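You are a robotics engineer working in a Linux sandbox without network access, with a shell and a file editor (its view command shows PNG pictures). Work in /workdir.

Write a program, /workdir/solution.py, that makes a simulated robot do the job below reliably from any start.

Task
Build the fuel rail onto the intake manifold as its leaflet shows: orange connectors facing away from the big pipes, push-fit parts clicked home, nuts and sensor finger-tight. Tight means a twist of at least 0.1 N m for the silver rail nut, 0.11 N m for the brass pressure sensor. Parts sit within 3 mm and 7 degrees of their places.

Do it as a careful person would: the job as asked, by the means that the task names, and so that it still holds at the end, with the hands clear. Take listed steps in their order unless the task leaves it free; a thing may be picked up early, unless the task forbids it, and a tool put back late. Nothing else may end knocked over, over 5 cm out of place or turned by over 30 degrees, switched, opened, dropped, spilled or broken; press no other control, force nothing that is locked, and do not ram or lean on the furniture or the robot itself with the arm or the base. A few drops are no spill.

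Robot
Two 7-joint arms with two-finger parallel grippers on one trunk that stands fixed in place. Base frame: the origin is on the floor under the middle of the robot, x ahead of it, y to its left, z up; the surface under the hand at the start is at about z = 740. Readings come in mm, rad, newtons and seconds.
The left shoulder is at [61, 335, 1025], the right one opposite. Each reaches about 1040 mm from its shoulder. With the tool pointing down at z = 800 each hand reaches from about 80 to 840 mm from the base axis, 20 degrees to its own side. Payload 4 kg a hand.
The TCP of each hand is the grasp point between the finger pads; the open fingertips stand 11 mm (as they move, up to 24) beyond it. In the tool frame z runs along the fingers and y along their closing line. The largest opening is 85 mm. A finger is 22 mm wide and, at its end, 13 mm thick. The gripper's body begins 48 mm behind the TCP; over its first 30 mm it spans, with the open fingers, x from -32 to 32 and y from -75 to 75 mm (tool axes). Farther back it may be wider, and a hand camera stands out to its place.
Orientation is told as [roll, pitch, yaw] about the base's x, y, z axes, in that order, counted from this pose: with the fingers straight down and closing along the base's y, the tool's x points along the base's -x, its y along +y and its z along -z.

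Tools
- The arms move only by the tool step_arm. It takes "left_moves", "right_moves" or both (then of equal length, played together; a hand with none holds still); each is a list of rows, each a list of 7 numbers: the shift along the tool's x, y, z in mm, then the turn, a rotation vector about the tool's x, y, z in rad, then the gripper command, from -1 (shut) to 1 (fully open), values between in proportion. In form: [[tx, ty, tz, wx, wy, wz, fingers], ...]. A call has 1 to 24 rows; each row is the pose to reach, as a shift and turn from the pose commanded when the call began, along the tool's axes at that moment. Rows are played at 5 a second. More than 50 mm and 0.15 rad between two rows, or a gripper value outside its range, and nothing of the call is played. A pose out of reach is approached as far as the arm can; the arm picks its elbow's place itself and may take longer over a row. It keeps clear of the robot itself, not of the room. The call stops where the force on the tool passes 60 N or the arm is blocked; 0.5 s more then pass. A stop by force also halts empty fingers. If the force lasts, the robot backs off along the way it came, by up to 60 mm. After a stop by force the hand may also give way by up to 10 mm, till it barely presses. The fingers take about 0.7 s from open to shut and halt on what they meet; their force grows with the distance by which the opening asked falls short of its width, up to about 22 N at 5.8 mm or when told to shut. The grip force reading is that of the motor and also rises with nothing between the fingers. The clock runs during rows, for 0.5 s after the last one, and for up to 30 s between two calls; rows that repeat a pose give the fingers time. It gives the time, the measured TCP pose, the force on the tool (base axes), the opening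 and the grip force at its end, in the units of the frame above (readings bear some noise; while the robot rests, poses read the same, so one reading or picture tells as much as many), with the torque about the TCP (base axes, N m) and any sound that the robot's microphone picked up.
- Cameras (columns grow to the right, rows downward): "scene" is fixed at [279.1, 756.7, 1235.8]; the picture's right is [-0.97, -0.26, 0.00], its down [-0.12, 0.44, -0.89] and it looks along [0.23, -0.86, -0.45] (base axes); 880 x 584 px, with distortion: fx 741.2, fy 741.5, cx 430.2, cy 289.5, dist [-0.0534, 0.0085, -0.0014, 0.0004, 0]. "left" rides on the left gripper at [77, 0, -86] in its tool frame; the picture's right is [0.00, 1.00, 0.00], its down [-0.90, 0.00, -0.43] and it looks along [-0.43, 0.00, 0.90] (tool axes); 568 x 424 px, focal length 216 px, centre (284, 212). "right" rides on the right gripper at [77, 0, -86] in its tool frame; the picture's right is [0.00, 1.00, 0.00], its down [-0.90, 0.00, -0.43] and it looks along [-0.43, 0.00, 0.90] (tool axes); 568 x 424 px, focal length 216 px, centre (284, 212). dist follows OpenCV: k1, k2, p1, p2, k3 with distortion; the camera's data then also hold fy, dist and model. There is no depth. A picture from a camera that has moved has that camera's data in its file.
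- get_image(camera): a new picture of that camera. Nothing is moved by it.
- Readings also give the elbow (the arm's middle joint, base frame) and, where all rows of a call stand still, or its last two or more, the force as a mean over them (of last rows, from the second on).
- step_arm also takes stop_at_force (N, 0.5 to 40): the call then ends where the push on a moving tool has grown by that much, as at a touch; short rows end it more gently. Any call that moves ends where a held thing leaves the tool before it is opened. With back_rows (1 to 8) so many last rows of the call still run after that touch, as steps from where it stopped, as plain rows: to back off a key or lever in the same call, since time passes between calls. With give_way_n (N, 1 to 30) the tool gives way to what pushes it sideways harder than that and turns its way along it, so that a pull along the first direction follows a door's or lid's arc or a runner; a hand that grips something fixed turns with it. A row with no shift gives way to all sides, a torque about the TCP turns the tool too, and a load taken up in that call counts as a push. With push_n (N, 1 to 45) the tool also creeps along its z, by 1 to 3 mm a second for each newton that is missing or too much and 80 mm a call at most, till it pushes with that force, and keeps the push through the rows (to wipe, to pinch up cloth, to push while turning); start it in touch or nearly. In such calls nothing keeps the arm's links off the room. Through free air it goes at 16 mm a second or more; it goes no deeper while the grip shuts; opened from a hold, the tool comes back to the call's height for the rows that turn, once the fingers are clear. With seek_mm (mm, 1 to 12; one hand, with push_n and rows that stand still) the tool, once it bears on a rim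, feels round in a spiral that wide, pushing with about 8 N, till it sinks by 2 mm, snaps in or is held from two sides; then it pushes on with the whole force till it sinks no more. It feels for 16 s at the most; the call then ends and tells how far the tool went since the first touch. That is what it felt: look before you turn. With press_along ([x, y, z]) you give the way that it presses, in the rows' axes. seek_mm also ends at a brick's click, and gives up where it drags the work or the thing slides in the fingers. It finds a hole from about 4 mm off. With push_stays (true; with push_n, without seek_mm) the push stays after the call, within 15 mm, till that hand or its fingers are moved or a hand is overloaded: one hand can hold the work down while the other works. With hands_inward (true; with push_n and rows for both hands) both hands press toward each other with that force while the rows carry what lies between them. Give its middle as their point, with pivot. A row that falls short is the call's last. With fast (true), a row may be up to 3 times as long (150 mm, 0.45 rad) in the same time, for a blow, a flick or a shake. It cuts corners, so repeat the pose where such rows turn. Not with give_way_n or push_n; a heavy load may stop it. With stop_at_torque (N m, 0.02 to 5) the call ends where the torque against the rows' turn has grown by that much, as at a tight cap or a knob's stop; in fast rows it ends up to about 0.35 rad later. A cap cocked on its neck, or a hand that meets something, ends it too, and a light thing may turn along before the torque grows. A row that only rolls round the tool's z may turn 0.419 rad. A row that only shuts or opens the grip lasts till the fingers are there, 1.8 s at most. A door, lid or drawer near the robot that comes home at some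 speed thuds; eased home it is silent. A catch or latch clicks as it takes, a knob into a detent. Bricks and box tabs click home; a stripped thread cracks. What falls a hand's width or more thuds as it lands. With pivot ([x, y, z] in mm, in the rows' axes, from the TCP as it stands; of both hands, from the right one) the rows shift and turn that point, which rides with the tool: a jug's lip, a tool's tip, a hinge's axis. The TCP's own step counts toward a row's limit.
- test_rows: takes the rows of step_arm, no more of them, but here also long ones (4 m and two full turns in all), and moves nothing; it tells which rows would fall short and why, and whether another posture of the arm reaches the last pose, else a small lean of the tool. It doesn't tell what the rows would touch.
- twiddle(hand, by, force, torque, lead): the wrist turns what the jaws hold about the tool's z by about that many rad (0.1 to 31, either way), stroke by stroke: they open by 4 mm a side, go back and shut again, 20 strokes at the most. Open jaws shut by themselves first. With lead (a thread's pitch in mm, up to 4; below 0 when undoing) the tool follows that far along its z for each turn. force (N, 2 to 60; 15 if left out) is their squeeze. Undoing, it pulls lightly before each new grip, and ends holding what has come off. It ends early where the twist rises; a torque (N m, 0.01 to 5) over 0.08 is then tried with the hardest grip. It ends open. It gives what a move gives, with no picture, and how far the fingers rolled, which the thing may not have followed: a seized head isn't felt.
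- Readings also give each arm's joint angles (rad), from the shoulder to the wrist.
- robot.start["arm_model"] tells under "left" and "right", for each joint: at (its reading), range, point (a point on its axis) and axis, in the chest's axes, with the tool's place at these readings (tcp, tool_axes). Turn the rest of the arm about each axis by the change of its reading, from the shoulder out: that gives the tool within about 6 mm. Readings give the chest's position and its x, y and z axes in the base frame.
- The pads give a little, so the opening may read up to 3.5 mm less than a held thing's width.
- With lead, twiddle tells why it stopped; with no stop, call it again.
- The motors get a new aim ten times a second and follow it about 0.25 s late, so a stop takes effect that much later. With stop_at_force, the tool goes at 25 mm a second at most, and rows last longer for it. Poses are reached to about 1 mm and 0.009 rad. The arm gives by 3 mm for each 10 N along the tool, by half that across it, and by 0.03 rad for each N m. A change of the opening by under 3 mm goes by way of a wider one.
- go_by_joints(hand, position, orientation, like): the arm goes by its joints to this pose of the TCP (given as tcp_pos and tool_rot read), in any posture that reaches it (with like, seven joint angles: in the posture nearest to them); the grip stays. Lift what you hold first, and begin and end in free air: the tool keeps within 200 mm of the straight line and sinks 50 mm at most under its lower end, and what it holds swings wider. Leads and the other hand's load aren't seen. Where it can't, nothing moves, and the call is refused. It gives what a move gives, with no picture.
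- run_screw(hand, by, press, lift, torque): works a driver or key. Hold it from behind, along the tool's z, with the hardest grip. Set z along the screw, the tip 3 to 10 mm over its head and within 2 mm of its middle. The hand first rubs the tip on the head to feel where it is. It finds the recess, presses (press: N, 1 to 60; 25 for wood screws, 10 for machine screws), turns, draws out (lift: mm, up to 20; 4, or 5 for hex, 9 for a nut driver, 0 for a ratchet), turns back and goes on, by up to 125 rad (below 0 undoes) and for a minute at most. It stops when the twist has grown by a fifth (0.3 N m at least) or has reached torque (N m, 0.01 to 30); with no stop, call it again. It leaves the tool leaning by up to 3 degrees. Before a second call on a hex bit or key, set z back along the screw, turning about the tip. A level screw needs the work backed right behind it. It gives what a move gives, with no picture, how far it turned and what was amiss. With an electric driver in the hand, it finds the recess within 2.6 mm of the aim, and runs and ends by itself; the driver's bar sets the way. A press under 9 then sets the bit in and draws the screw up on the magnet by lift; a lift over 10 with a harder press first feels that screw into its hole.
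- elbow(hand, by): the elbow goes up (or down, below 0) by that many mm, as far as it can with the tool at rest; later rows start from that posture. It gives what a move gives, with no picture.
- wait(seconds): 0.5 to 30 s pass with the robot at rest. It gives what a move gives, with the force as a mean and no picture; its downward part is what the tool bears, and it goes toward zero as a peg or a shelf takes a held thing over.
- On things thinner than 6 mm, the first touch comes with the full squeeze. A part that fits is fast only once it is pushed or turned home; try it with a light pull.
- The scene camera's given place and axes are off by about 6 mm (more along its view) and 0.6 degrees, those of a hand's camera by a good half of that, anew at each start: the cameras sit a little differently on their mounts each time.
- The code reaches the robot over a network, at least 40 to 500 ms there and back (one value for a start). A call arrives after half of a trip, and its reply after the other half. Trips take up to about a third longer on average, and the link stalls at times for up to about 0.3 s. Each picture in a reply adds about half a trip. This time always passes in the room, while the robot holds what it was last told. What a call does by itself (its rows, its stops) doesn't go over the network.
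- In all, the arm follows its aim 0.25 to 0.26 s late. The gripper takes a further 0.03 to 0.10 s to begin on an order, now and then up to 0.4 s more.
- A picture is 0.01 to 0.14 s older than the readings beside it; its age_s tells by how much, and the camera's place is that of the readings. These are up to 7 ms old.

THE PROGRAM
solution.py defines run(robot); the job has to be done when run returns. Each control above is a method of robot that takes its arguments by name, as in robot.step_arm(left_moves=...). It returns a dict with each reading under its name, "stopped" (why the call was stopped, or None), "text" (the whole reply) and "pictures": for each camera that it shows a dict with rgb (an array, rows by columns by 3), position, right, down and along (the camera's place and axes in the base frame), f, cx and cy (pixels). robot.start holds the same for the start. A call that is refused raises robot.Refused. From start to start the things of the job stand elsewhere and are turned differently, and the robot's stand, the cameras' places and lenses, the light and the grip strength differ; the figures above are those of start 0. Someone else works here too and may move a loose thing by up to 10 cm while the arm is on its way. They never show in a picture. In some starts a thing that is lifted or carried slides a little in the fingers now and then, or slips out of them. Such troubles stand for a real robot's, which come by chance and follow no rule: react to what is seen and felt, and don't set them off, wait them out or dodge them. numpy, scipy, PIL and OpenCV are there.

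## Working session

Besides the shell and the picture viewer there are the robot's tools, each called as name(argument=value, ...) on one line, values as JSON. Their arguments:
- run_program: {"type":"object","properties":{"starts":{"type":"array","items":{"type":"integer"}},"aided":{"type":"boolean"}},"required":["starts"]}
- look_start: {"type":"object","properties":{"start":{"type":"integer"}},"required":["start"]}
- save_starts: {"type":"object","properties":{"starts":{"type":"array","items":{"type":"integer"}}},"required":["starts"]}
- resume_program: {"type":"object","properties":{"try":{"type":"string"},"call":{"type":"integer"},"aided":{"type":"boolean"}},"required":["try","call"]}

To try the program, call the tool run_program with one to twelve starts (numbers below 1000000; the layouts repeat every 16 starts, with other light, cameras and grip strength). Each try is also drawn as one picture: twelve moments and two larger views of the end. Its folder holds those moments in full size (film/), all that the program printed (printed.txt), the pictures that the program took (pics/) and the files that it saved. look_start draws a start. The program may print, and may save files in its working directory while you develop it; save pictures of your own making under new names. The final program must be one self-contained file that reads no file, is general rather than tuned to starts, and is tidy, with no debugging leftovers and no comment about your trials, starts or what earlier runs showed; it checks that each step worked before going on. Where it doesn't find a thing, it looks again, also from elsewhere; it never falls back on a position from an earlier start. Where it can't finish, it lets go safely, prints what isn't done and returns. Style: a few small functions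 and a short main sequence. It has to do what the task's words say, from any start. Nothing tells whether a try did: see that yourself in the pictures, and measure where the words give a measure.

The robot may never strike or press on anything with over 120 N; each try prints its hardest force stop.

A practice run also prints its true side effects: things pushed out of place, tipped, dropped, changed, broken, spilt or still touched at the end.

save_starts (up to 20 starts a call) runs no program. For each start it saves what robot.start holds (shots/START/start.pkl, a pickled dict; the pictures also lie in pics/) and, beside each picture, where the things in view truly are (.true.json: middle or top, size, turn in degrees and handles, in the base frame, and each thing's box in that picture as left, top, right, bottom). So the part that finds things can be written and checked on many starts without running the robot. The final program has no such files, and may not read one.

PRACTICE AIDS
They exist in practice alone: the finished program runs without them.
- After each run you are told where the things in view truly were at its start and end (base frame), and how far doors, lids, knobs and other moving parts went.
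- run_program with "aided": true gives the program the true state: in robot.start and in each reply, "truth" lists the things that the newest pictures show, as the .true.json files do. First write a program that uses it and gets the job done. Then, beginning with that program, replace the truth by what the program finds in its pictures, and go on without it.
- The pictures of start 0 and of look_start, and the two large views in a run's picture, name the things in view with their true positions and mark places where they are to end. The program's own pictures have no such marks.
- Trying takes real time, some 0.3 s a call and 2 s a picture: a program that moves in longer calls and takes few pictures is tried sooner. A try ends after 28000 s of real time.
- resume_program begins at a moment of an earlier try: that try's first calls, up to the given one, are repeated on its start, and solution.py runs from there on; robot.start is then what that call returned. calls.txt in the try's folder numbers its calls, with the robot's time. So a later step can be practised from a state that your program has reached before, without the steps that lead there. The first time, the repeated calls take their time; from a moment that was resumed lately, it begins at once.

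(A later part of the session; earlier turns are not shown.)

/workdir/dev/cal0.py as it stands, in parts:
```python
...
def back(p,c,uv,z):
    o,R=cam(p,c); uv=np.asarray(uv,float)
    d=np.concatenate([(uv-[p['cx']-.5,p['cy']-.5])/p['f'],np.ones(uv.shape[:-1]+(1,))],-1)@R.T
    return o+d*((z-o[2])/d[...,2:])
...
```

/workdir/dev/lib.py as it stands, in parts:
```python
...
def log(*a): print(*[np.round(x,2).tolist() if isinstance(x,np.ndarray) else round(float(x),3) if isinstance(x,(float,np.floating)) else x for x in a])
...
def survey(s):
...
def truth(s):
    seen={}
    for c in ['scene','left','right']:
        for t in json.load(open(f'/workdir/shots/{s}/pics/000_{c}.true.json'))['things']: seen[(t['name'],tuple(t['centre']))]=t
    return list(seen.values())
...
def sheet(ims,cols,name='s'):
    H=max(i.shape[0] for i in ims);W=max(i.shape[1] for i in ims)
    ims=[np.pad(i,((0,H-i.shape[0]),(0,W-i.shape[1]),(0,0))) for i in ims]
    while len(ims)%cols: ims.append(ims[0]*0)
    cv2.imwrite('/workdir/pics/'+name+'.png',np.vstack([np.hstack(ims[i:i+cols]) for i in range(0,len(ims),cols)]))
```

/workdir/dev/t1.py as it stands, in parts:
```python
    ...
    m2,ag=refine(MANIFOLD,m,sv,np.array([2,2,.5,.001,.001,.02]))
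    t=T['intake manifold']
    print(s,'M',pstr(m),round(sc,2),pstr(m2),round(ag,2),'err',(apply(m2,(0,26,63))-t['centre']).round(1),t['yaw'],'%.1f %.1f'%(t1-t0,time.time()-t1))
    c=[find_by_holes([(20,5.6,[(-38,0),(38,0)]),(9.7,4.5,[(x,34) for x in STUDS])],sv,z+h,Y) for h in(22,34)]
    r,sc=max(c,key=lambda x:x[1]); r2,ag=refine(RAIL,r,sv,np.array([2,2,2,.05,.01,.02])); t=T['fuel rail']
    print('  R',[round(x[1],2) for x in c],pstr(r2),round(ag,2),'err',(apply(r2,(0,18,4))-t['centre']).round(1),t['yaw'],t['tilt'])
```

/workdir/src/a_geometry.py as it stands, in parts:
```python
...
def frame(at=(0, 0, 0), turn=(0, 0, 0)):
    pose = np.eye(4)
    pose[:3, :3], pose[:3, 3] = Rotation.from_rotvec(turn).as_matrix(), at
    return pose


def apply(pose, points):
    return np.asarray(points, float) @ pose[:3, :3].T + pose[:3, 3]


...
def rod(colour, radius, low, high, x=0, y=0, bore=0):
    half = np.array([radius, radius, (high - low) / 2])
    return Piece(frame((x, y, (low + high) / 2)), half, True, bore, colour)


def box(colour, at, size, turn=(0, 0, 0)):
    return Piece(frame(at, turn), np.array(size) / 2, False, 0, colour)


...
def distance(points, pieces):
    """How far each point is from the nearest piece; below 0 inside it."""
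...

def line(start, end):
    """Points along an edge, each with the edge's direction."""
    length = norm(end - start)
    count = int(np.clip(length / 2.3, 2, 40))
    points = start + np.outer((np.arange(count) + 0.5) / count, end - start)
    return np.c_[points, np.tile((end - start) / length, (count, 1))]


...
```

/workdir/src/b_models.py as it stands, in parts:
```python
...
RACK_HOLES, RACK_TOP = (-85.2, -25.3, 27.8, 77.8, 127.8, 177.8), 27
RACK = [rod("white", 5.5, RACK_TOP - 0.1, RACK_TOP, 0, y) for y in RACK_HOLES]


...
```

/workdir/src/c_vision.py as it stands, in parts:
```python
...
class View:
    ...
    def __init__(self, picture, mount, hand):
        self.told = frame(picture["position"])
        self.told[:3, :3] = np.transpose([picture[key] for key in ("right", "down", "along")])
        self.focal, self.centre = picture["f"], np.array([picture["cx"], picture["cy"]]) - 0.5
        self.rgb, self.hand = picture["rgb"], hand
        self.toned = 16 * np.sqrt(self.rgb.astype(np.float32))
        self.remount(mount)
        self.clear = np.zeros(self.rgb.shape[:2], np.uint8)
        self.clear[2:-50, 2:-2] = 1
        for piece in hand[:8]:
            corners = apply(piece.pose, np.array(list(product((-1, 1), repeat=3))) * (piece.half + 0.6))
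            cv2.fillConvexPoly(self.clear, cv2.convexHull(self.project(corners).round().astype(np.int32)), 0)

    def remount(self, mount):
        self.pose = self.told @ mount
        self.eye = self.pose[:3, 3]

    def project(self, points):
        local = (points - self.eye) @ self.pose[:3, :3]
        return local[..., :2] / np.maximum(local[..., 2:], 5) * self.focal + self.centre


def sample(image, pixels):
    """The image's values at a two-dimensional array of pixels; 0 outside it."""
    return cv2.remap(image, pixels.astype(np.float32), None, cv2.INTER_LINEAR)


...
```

View /workdir/pics/s.png

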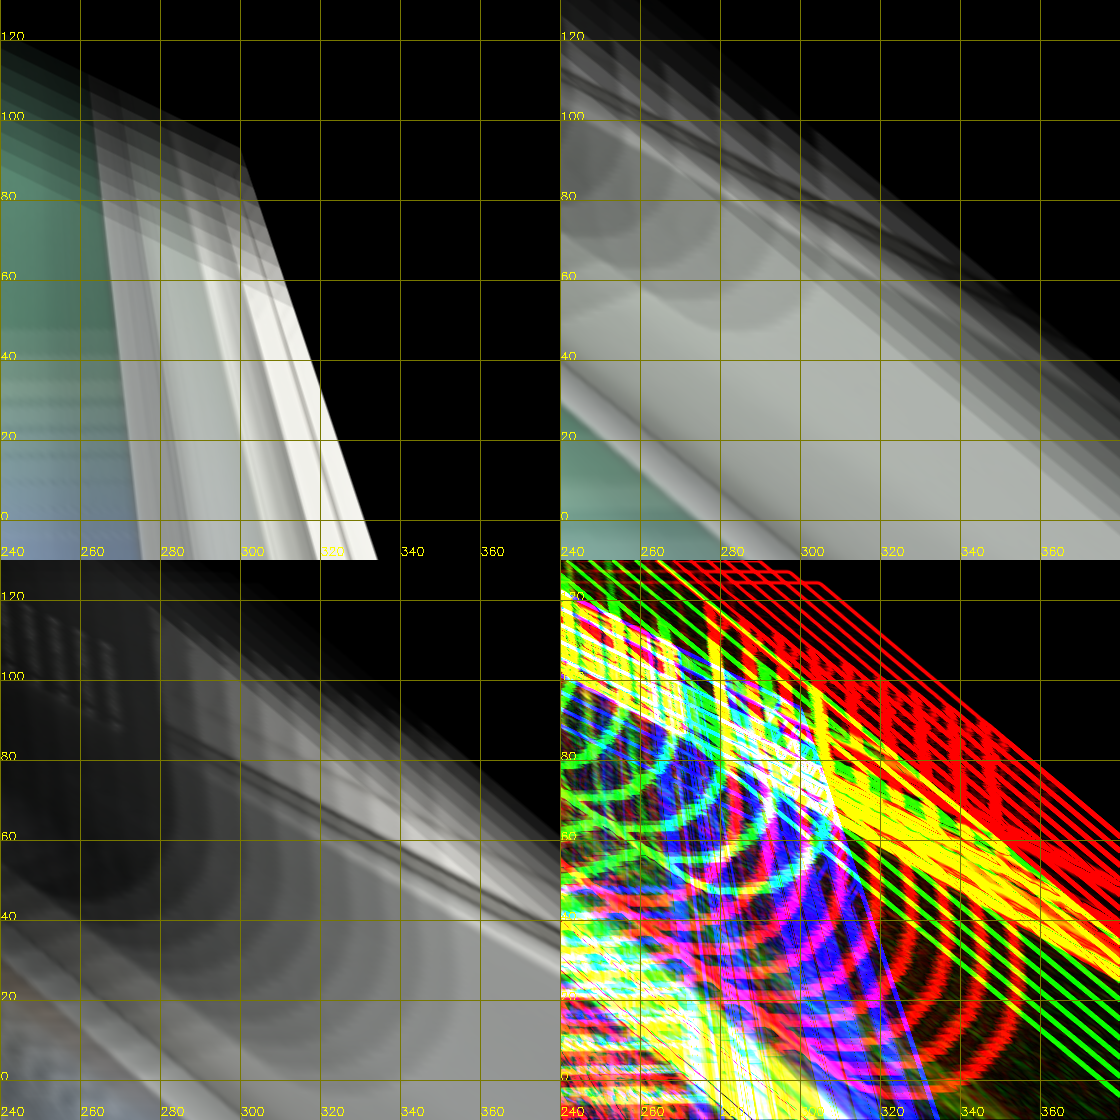

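```bash
cd /workdir
cat > dev/t3.py <<'E'
exec(open('/workdir/dev/lib.py').read())
for s in range(16):
    vs,bench=survey(s); out=[]
    for g in (vs[:12],vs[12:]):
        row=[]
        for v in g:
            w=sample(v.rgb.astype(np.float32),v.project(apply(bench,np.array([[(0,y,27) for y in (-60,-50,0,50,100,150)]]))))[0]
            b=sample(v.rgb.astype(np.float32),v.project(apply(bench,np.array([[(x,y,0) for y in range(-100,200,20) for x in(-80,-60,-40,250)]]))))[0]
            b=b[b[:,2]>b[:,0]*1.3]
            if w.min()>0 and len(b)>5: row.append(np.r_[np.median(w,0),np.median(b,0)])
        row=np.array(row); m=np.median(row,0)
        out.append('W%s B%s blue range %d..%d lrg %.2f lbg %.2f'%(m[:3].astype(int),m[3:].astype(int),row[:,5].min(),row[:,5].max(),np.log(m[3]/m[4]),np.log(m[5]/m[4])))
    print(s,*out)
E
python3 dev/t3.py
```

```text
0 W[250 249 238] B[ 96 124 159] blue range 149..174 lrg -0.25 lbg 0.25 W[205 204 194] B[106 129 166] blue range 153..172 lrg -0.20 lbg 0.25
1 W[246 249 247] B[105 138 177] blue range 166..202 lrg -0.27 lbg 0.25 W[254 254 252] B[108 143 184] blue range 172..212 lrg -0.28 lbg 0.25
2 W[240 232 222] B[102 128 160] blue range 141..178 lrg -0.23 lbg 0.22 W[201 207 201] B[ 91 123 161] blue range 157..187 lrg -0.29 lbg 0.27
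3 W[250 245 234] B[102 130 168] blue range 138..178 lrg -0.24 lbg 0.26 W[213 202 180] B[ 88 109 138] blue range 125..150 lrg -0.22 lbg 0.23
4 W[216 214 206] B[ 77  96 127] blue range 98..141 lrg -0.22 lbg 0.28 W[228 221 201] B[ 92 112 144] blue range 112..177 lrg -0.20 lbg 0.24
5 W[217 209 186] B[ 80  98 123] blue range 116..133 lrg -0.20 lbg 0.22 W[193 184 169] B[ 93 112 138] blue range 130..143 lrg -0.19 lbg 0.20
6 W[246 233 209] B[ 96 116 139] blue range 130..153 lrg -0.18 lbg 0.18 W[184 181 167] B[ 93 117 148] blue range 140..154 lrg -0.23 lbg 0.23
7 W[214 207 189] B[ 77  95 116] blue range 109..132 lrg -0.22 lbg 0.20 W[183 176 156] B[ 92 113 139] blue range 132..141 lrg -0.21 lbg 0.21
8 W[254 254 253] B[132 161 188] blue range 162..206 lrg -0.20 lbg 0.16 W[254 254 245] B[129 156 181] blue range 159..189 lrg -0.19 lbg 0.15
9 W[233 226 210] B[ 90 106 134] blue range 116..152 lrg -0.16 lbg 0.24 W[234 221 202] B[ 96 115 144] blue range 128..158 lrg -0.18 lbg 0.23
10 W[254 254 254] B[102 133 168] blue range 154..182 lrg -0.26 lbg 0.23 W[192 188 164] B[ 90 116 137] blue range 128..148 lrg -0.25 lbg 0.17
11 W[230 216 190] B[ 99 117 140] blue range 121..149 lrg -0.16 lbg 0.18 W[171 160 144] B[ 87 105 131] blue range 128..133 lrg -0.18 lbg 0.23
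12 W[248 254 246] B[ 90 120 156] blue range 144..181 lrg -0.28 lbg 0.27 W[175 175 164] B[ 85 110 143] blue range 124..146 lrg -0.26 lbg 0.26
13 W[248 243 227] B[ 94 120 151] blue range 140..167 lrg -0.25 lbg 0.23 W[221 225 207] B[ 92 124 158] blue range 154..170 lrg -0.30 lbg 0.24
14 W[214 212 195] B[ 76  98 124] blue range 114..140 lrg -0.25 lbg 0.23 W[198 192 172] B[ 86 106 131] blue range 121..137 lrg -0.21 lbg 0.21
15 W[254 254 254] B[111 146 184] blue range 166..196 lrg -0.27 lbg 0.23 W[198 198 192] B[ 95 126 165] blue range 147..195 lrg -0.27 lbg 0.27
```

```bash
cd /workdir && cat > dev/t4.py <<'E'
exec(open('/workdir/dev/lib.py').read())
from collections import defaultdict
S=defaultdict(list); crops=[]
for s in range(16):
    vs,bench=survey(s)
    for v in vs:
        b=v.rgb[:230].reshape(-1,3).astype(float); b=b[(b[:,2]>b[:,0]*1.35)&(b[:,2]>b[:,1]*1.12)&(b[:,2]>80)]
        gain=np.array([96,122,154])/np.median(b,0); im=(v.rgb*gain).astype(np.float32)
        for t in truth(s):
            if t['name'] in('intake manifold','fuel rail'): continue
            c=np.array(t['centre']); u=v.project(c); d=norm(c-v.eye)
            if d>300 or not(20<u[0]<548 and 20<u[1]<240): continue
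            r=216/d*(30 if 'fuel inj' in t['name'] else 9)
            o=np.random.uniform(-r,r,(1,60,2)); S[t['name']].append(sample(im,u+o)[0])
        for n,(x0,x1,y0,y1) in dict(green=(150,260,260,330),tan=(-120,-60,-260,-200),line=(-100,250,222,226)).items():
            p=apply(bench,np.random.uniform((x0,y0,0),(x1,y1,0),(1,40,3))); u=v.project(p); ok=sample(v.clear,u)[0]>0
            S[n].append(sample(im,u)[0][ok])
ims=[]
for n,a in S.items():
    a=np.vstack(a); L=np.log(a+8); f=np.c_[L[:,0]-L[:,1],L[:,2]-L[:,1],L.max(1)]
    im=np.full((300,560,3),255,np.uint8)
    for p,q in zip(f,np.clip(a,0,255)):
        cv2.circle(im,(int(90+p[0]*120),int(90-p[1]*120)),1,q[::-1].tolist(),-1); cv2.circle(im,(int(390+p[0]*100),int(290-(p[2]-2.8)*100)),1,q[::-1].tolist(),-1)
    for k in(-.5,0,.5,1,1.5):
        cv2.line(im,(int(90+k*120),0),(int(90+k*120),300),(0,0,0) if k==0 else (200,200,200)); cv2.line(im,(0,int(90+k*120)),(300,int(90+k*120)),(0,0,0) if k==0 else(200,200,200))
    for k in(3,3.5,4,4.5,5,5.5): cv2.putText(im,str(k),(305,int(290-(k-2.8)*100)),0,.4,(0,0,0))
    cv2.putText(im,n,(3,290),0,.5,(0,0,0)); ims.append(im)
sheet(ims,3)
E
python3 dev/t4.py
```

```text
(no output)
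```

View /workdir/pics/s.png

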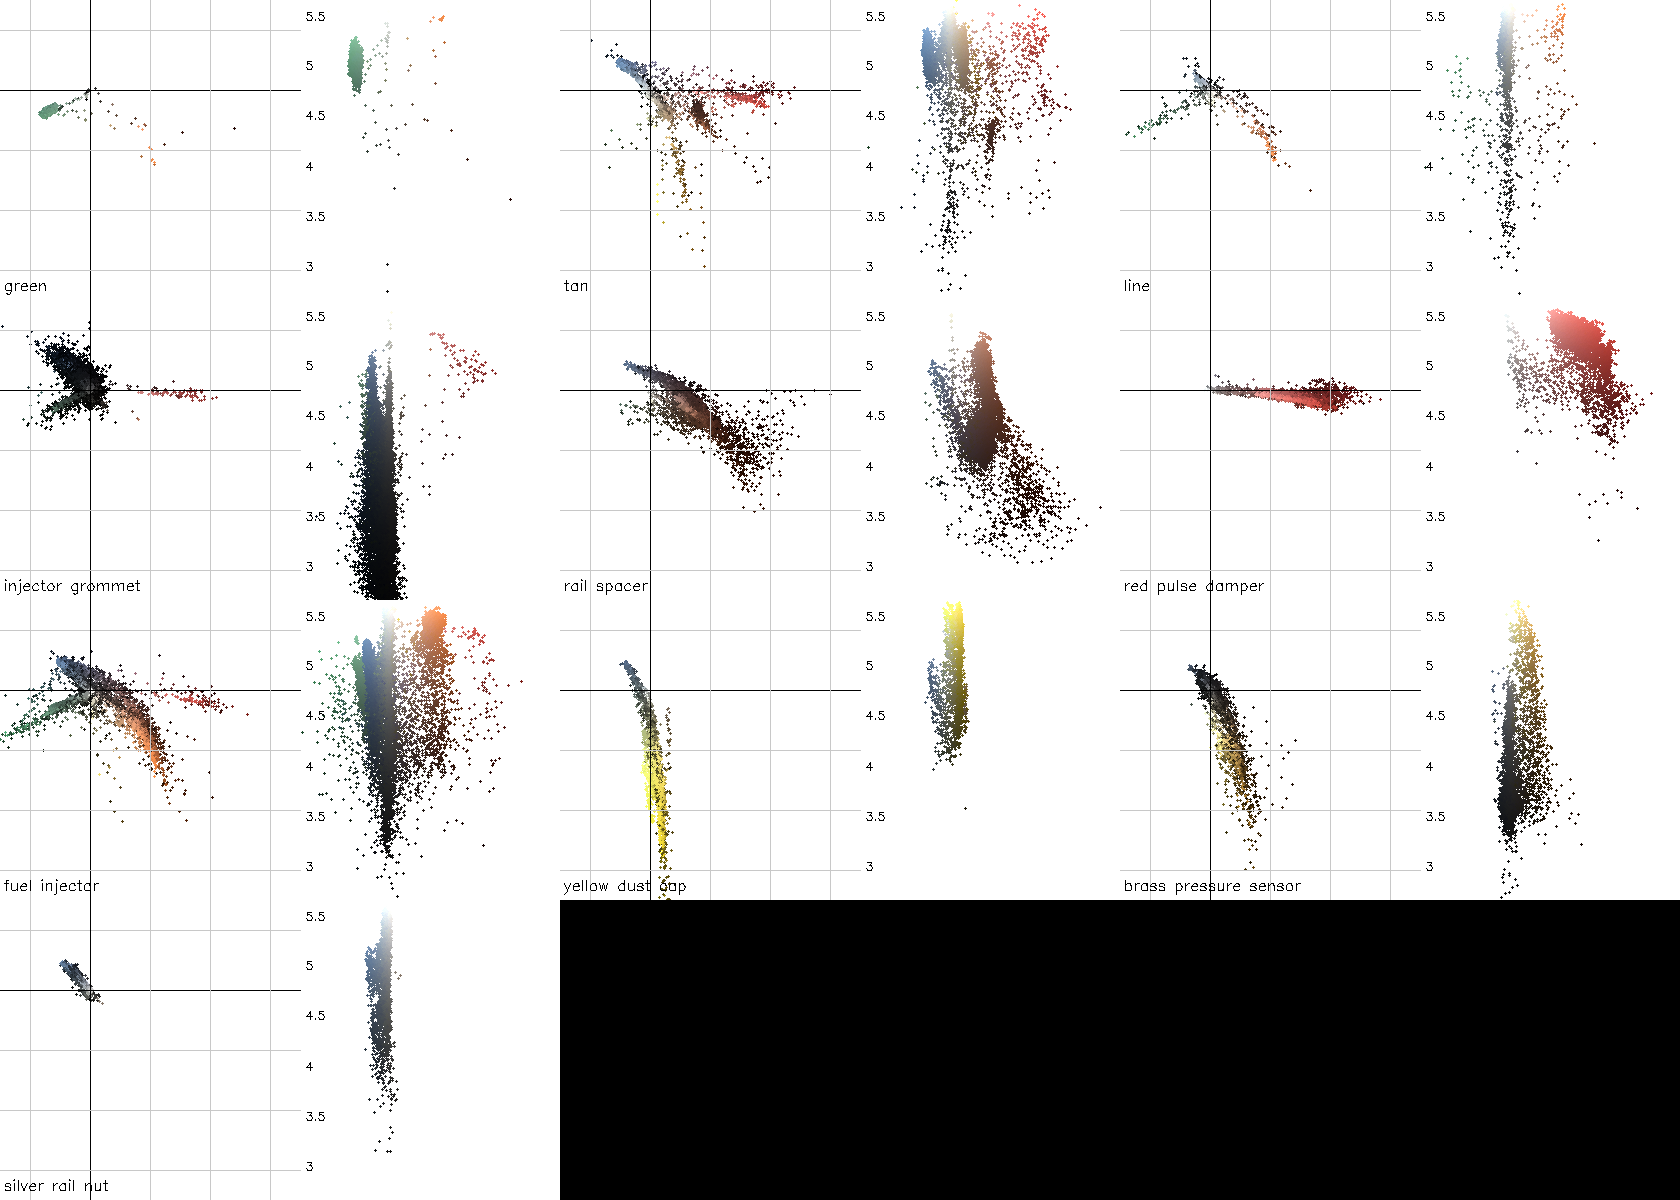

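```bash
cd /workdir && cat > dev/t5.py <<'E'
exec(open('/workdir/dev/lib.py').read())
vs,bench=survey(15); m=frame((520.1,-29.3,739.4),(0,0,np.radians(-87.4)))
# ortho views of holder and rack at several heights
X,Y=np.meshgrid(np.arange(165,255,.25),np.arange(-140,230,.25),indexing='ij')
ims=[]
for v,z in((vs[8],4),(vs[9],4),(vs[19],4)):
    im=np.ascontiguousarray(sample(v.rgb,v.project(apply(bench,np.dstack([X,Y,0*X+z]))))[:,:,::-1])
    for x in range(170,255,10): cv2.putText(im,str(x),(0,int((x-165)*4)),0,.4,(0,0,255)); cv2.line(im,(30,int((x-165)*4)),(40,int((x-165)*4)),(0,0,255))
    for y in range(-140,230,20): cv2.putText(im,str(y),(int((y+140)*4),10),0,.4,(0,0,255)); cv2.line(im,(int((y+140)*4),0),(int((y+140)*4),25),(0,0,255))
    ims.append(im); print(v.name,apply(inv(bench),v.eye).round())
X,Y=np.meshgrid(np.arange(-25,25,.25),np.arange(-140,230,.25),indexing='ij')
im=np.ascontiguousarray(sample(vs[6].rgb,vs[6].project(apply(bench,np.dstack([X,Y,0*X+27]))))[:,:,::-1])
for x in range(-20,25,10): cv2.putText(im,str(x),(0,int((x+25)*4)),0,.4,(0,0,255)); cv2.line(im,(30,int((x+25)*4)),(240,int((x+25)*4)),(0,0,255))
sheet(ims+[im],1)
E
python3 dev/t5.py
```

```text
v0022 [254.  35. 261.]
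v0024 [255. 238. 264.]
v0046 [ 250. -195.  260.]
```

View /workdir/pics/s.png

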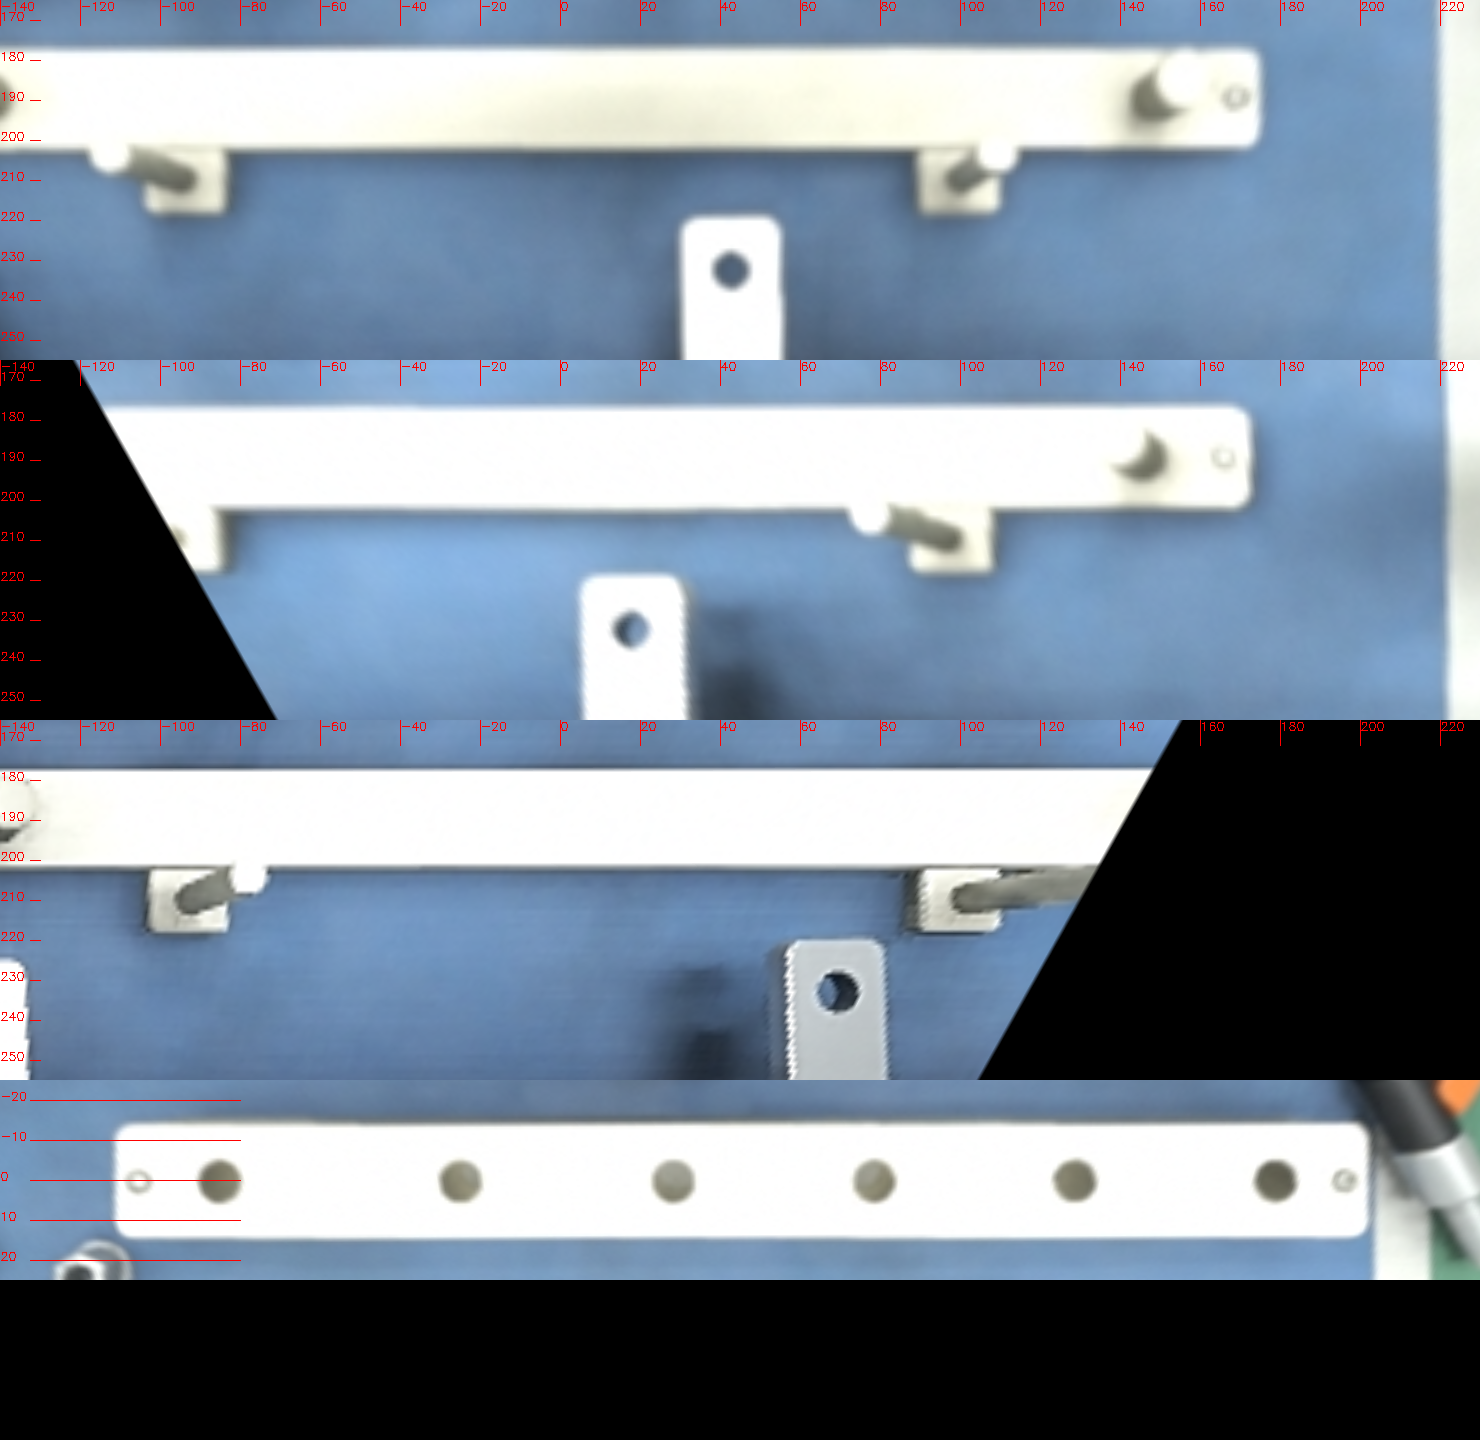

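```bash
cd /workdir && python3 - <<'E'
s=open('src/b_models.py').read()
s=s.replace('''RACK = [rod("white", 5.5, RACK_TOP - 0.1, RACK_TOP, 0, y) for y in RACK_HOLES]
''','''RACK = [rod("silver", 5.5, RACK_TOP - 0.1, RACK_TOP, 0, y) for y in RACK_HOLES]
FIXTURES = [box("silver", (0, 45, RACK_TOP / 2), (28, 312, RACK_TOP)), box("silver", (190, 3, 2), (24, 340, 4)),
            *(rod("silver", 6, 4, 24, 190, y) for y in (-141, 147)),
            *(rod("silver", 4, 4, 40, 210, y) for y in (-93, 99)),
            *(box("silver", (210, y, 2), (16, 20, 4)) for y in (-93, 99)),
            box("silver", (335, 0, 40), (100, 1400, 80)), box("silver", (420, 0, 220), (100, 1400, 400), (0, 0.4, 0))]

# A small part's z runs from its foot to its top, as it sits when fitted.
PARTS = {
    "spacer": [rod("brown", 9, 0, 40, bore=4.7)],
    "grommet": [rod("black", 8.75, 0, 15, bore=5.3)],
    "injector": [box("orange", (0, -13.1, 49.8), (12.3, 17.4, 9.6), (-0.44, 0, 0)), rod("silver", 4.75, 0, 22),
                 rod("silver", 8.5, 22, 38), rod("black", 8.5, 38, 60), rod("black", 5, 60, 76),
                 rod("green", 6, 69.5, 72.5)],
    "nut": [rod("silver", 7, 2, 11, bore=4), rod("silver", 8.5, 0, 2)],
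    "damper": [rod("red", 15, 12.5, 29), rod("red", 17, 20.5, 23.5), rod("red", 10, 9.5, 32), rod("silver", 4.7, 0, 9.5)],
    "sensor": [rod("brass", 12, 9, 20), rod("brass", 4.7, 0, 9), rod("black", 9, 20, 32), rod("black", 7, 32, 41, bore=5)],
    "cap": [rod("yellow", 8, 16, 18), rod("yellow", 6.5, 0, 16, bore=4)]}
# Ranges of hue (degrees), saturation and value, once the picture is balanced on the blue mat.
COLOURS = {"blue": (200, 228, 0.24, 0.6, 75, 255), "mint": (130, 165, 0.2, 0.45, 80, 255),
           "tan": (20, 42, 0.16, 0.37, 90, 255), "brown": (7, 27, 0.3, 1, 25, 200),
           "red": (-12, 8, 0.36, 1, 70, 255), "orange": (14, 30, 0.45, 1, 110, 255),
           "brass": (33, 49, 0.4, 1, 40, 255), "yellow": (50, 66, 0.36, 1, 70, 255),
           "green": (125, 165, 0.42, 1, 40, 255), "black": (-180, 180, 0, 1, 0, 80),
           "silver": (-180, 180, 0, 0.17, 75, 255)}
''')
open('src/b_models.py','w').write(s)
s=open('src/a_geometry.py').read()
s=s.replace('''def line(start, end):''','''def skin(pieces, gap):
    """Points all over the pieces, about `gap` apart; each with its normal and its piece's number."""
    def spread(low, high):
        return np.linspace(low, high, int((high - low) / gap) + 2)

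    found = []
    for number, piece in enumerate(pieces):
        x, y, z = piece.half
        if piece.is_round:
            circles = [(x, h, 0) for h in spread(-z, z)]
            circles += [(r, s * z, s) for r in spread(piece.bore, x)[:-1] for s in (-1, 1)]
            faces = [(r * np.cos(a), r * np.sin(a), h, np.cos(a) * (not s), np.sin(a) * (not s), s)
                     for r, h, s in circles for a in spread(-pi * r, pi * r)[1:] / max(r, 1)]
        else:
            faces = [(*point, *(np.eye(3)[k] * np.sign(point[k])))
                     for point in product(spread(-x, x), spread(-y, y), spread(-z, z))
                     for k in range(3) if abs(point[k]) == piece.half[k]]
        faces = np.array(faces)
        found.append(np.c_[apply(piece.pose, faces[:, :3]), faces[:, 3:] @ piece.pose[:3, :3].T, [number] * len(faces)])
    found = np.vstack(found)
    return found[distance(found[:, :3], pieces) > -0.1]


def line(start, end):''')
open('src/a_geometry.py','w').write(s)
s=open('src/c_vision.py').read()
s=s.replace('''        self.remount(mount)
        self.clear =''','''        self.colours = colour_shares(self.rgb)
        self.remount(mount)
        self.clear =''')
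s=s.replace('''def sample(image, pixels):''','''def colour_shares(rgb):
    """For each named colour, a picture of how well each pixel matches it, from 0 to 255."""
    pixels = rgb.astype(np.float32)
    mat = pixels[(pixels[..., 2] > 1.35 * pixels[..., 0]) & (pixels[..., 2] > 1.12 * pixels[..., 1]) & (pixels[..., 2] > 90)]
    if len(mat) > 2000:
        pixels *= np.float32([96, 122, 154] / np.median(mat, 0))
    hue, saturation, value = cv2.split(cv2.cvtColor(pixels, cv2.COLOR_RGB2HSV))
    value, shares = np.minimum(value, 255), {}
    for name, (h0, h1, s0, s1, v0, v1) in COLOURS.items():
        off = [(abs((hue - (h0 + h1) / 2 + 180) % 360 - 180) - (h1 - h0) / 2) / 6,
               (s0 - saturation) / 0.08, (saturation - s1) / 0.08, (v0 - value) / 25, (value - v1) / 25]
        shares[name] = (255 * np.clip(1 - np.max(off, 0), 0, 1)).astype(np.uint8)
    return shares


def sample(image, pixels):''')
open('src/c_vision.py','w').write(s)
E
cat > dev/t6.py <<'E'
exec(open('/workdir/dev/lib.py').read())
PAL=dict(blue=(90,50,20),mint=(40,80,20),tan=(40,60,80),brown=(20,60,160),red=(0,0,255),orange=(0,150,255),brass=(0,170,170),yellow=(0,255,255),green=(0,255,0),black=(160,0,160),silver=(200,200,200))
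ims=[]
for a in sys.argv[1:]:
    s,k=map(int,a.split(':')); vs,b=survey(s); v=vs[k]
    o=sum(v.colours[n][...,None]/255*np.array(c) for n,c in PAL.items())
    ims+=[cv2.resize(x[:290],None,fx=1.5,fy=1.5) for x in(np.ascontiguousarray(v.rgb[:,:,::-1]),np.clip(o,0,255).astype(np.uint8))]
sheet(ims,2)
E
python3 dev/t6.py 8:7 13:18 4:10
```

```text
(no output)
```

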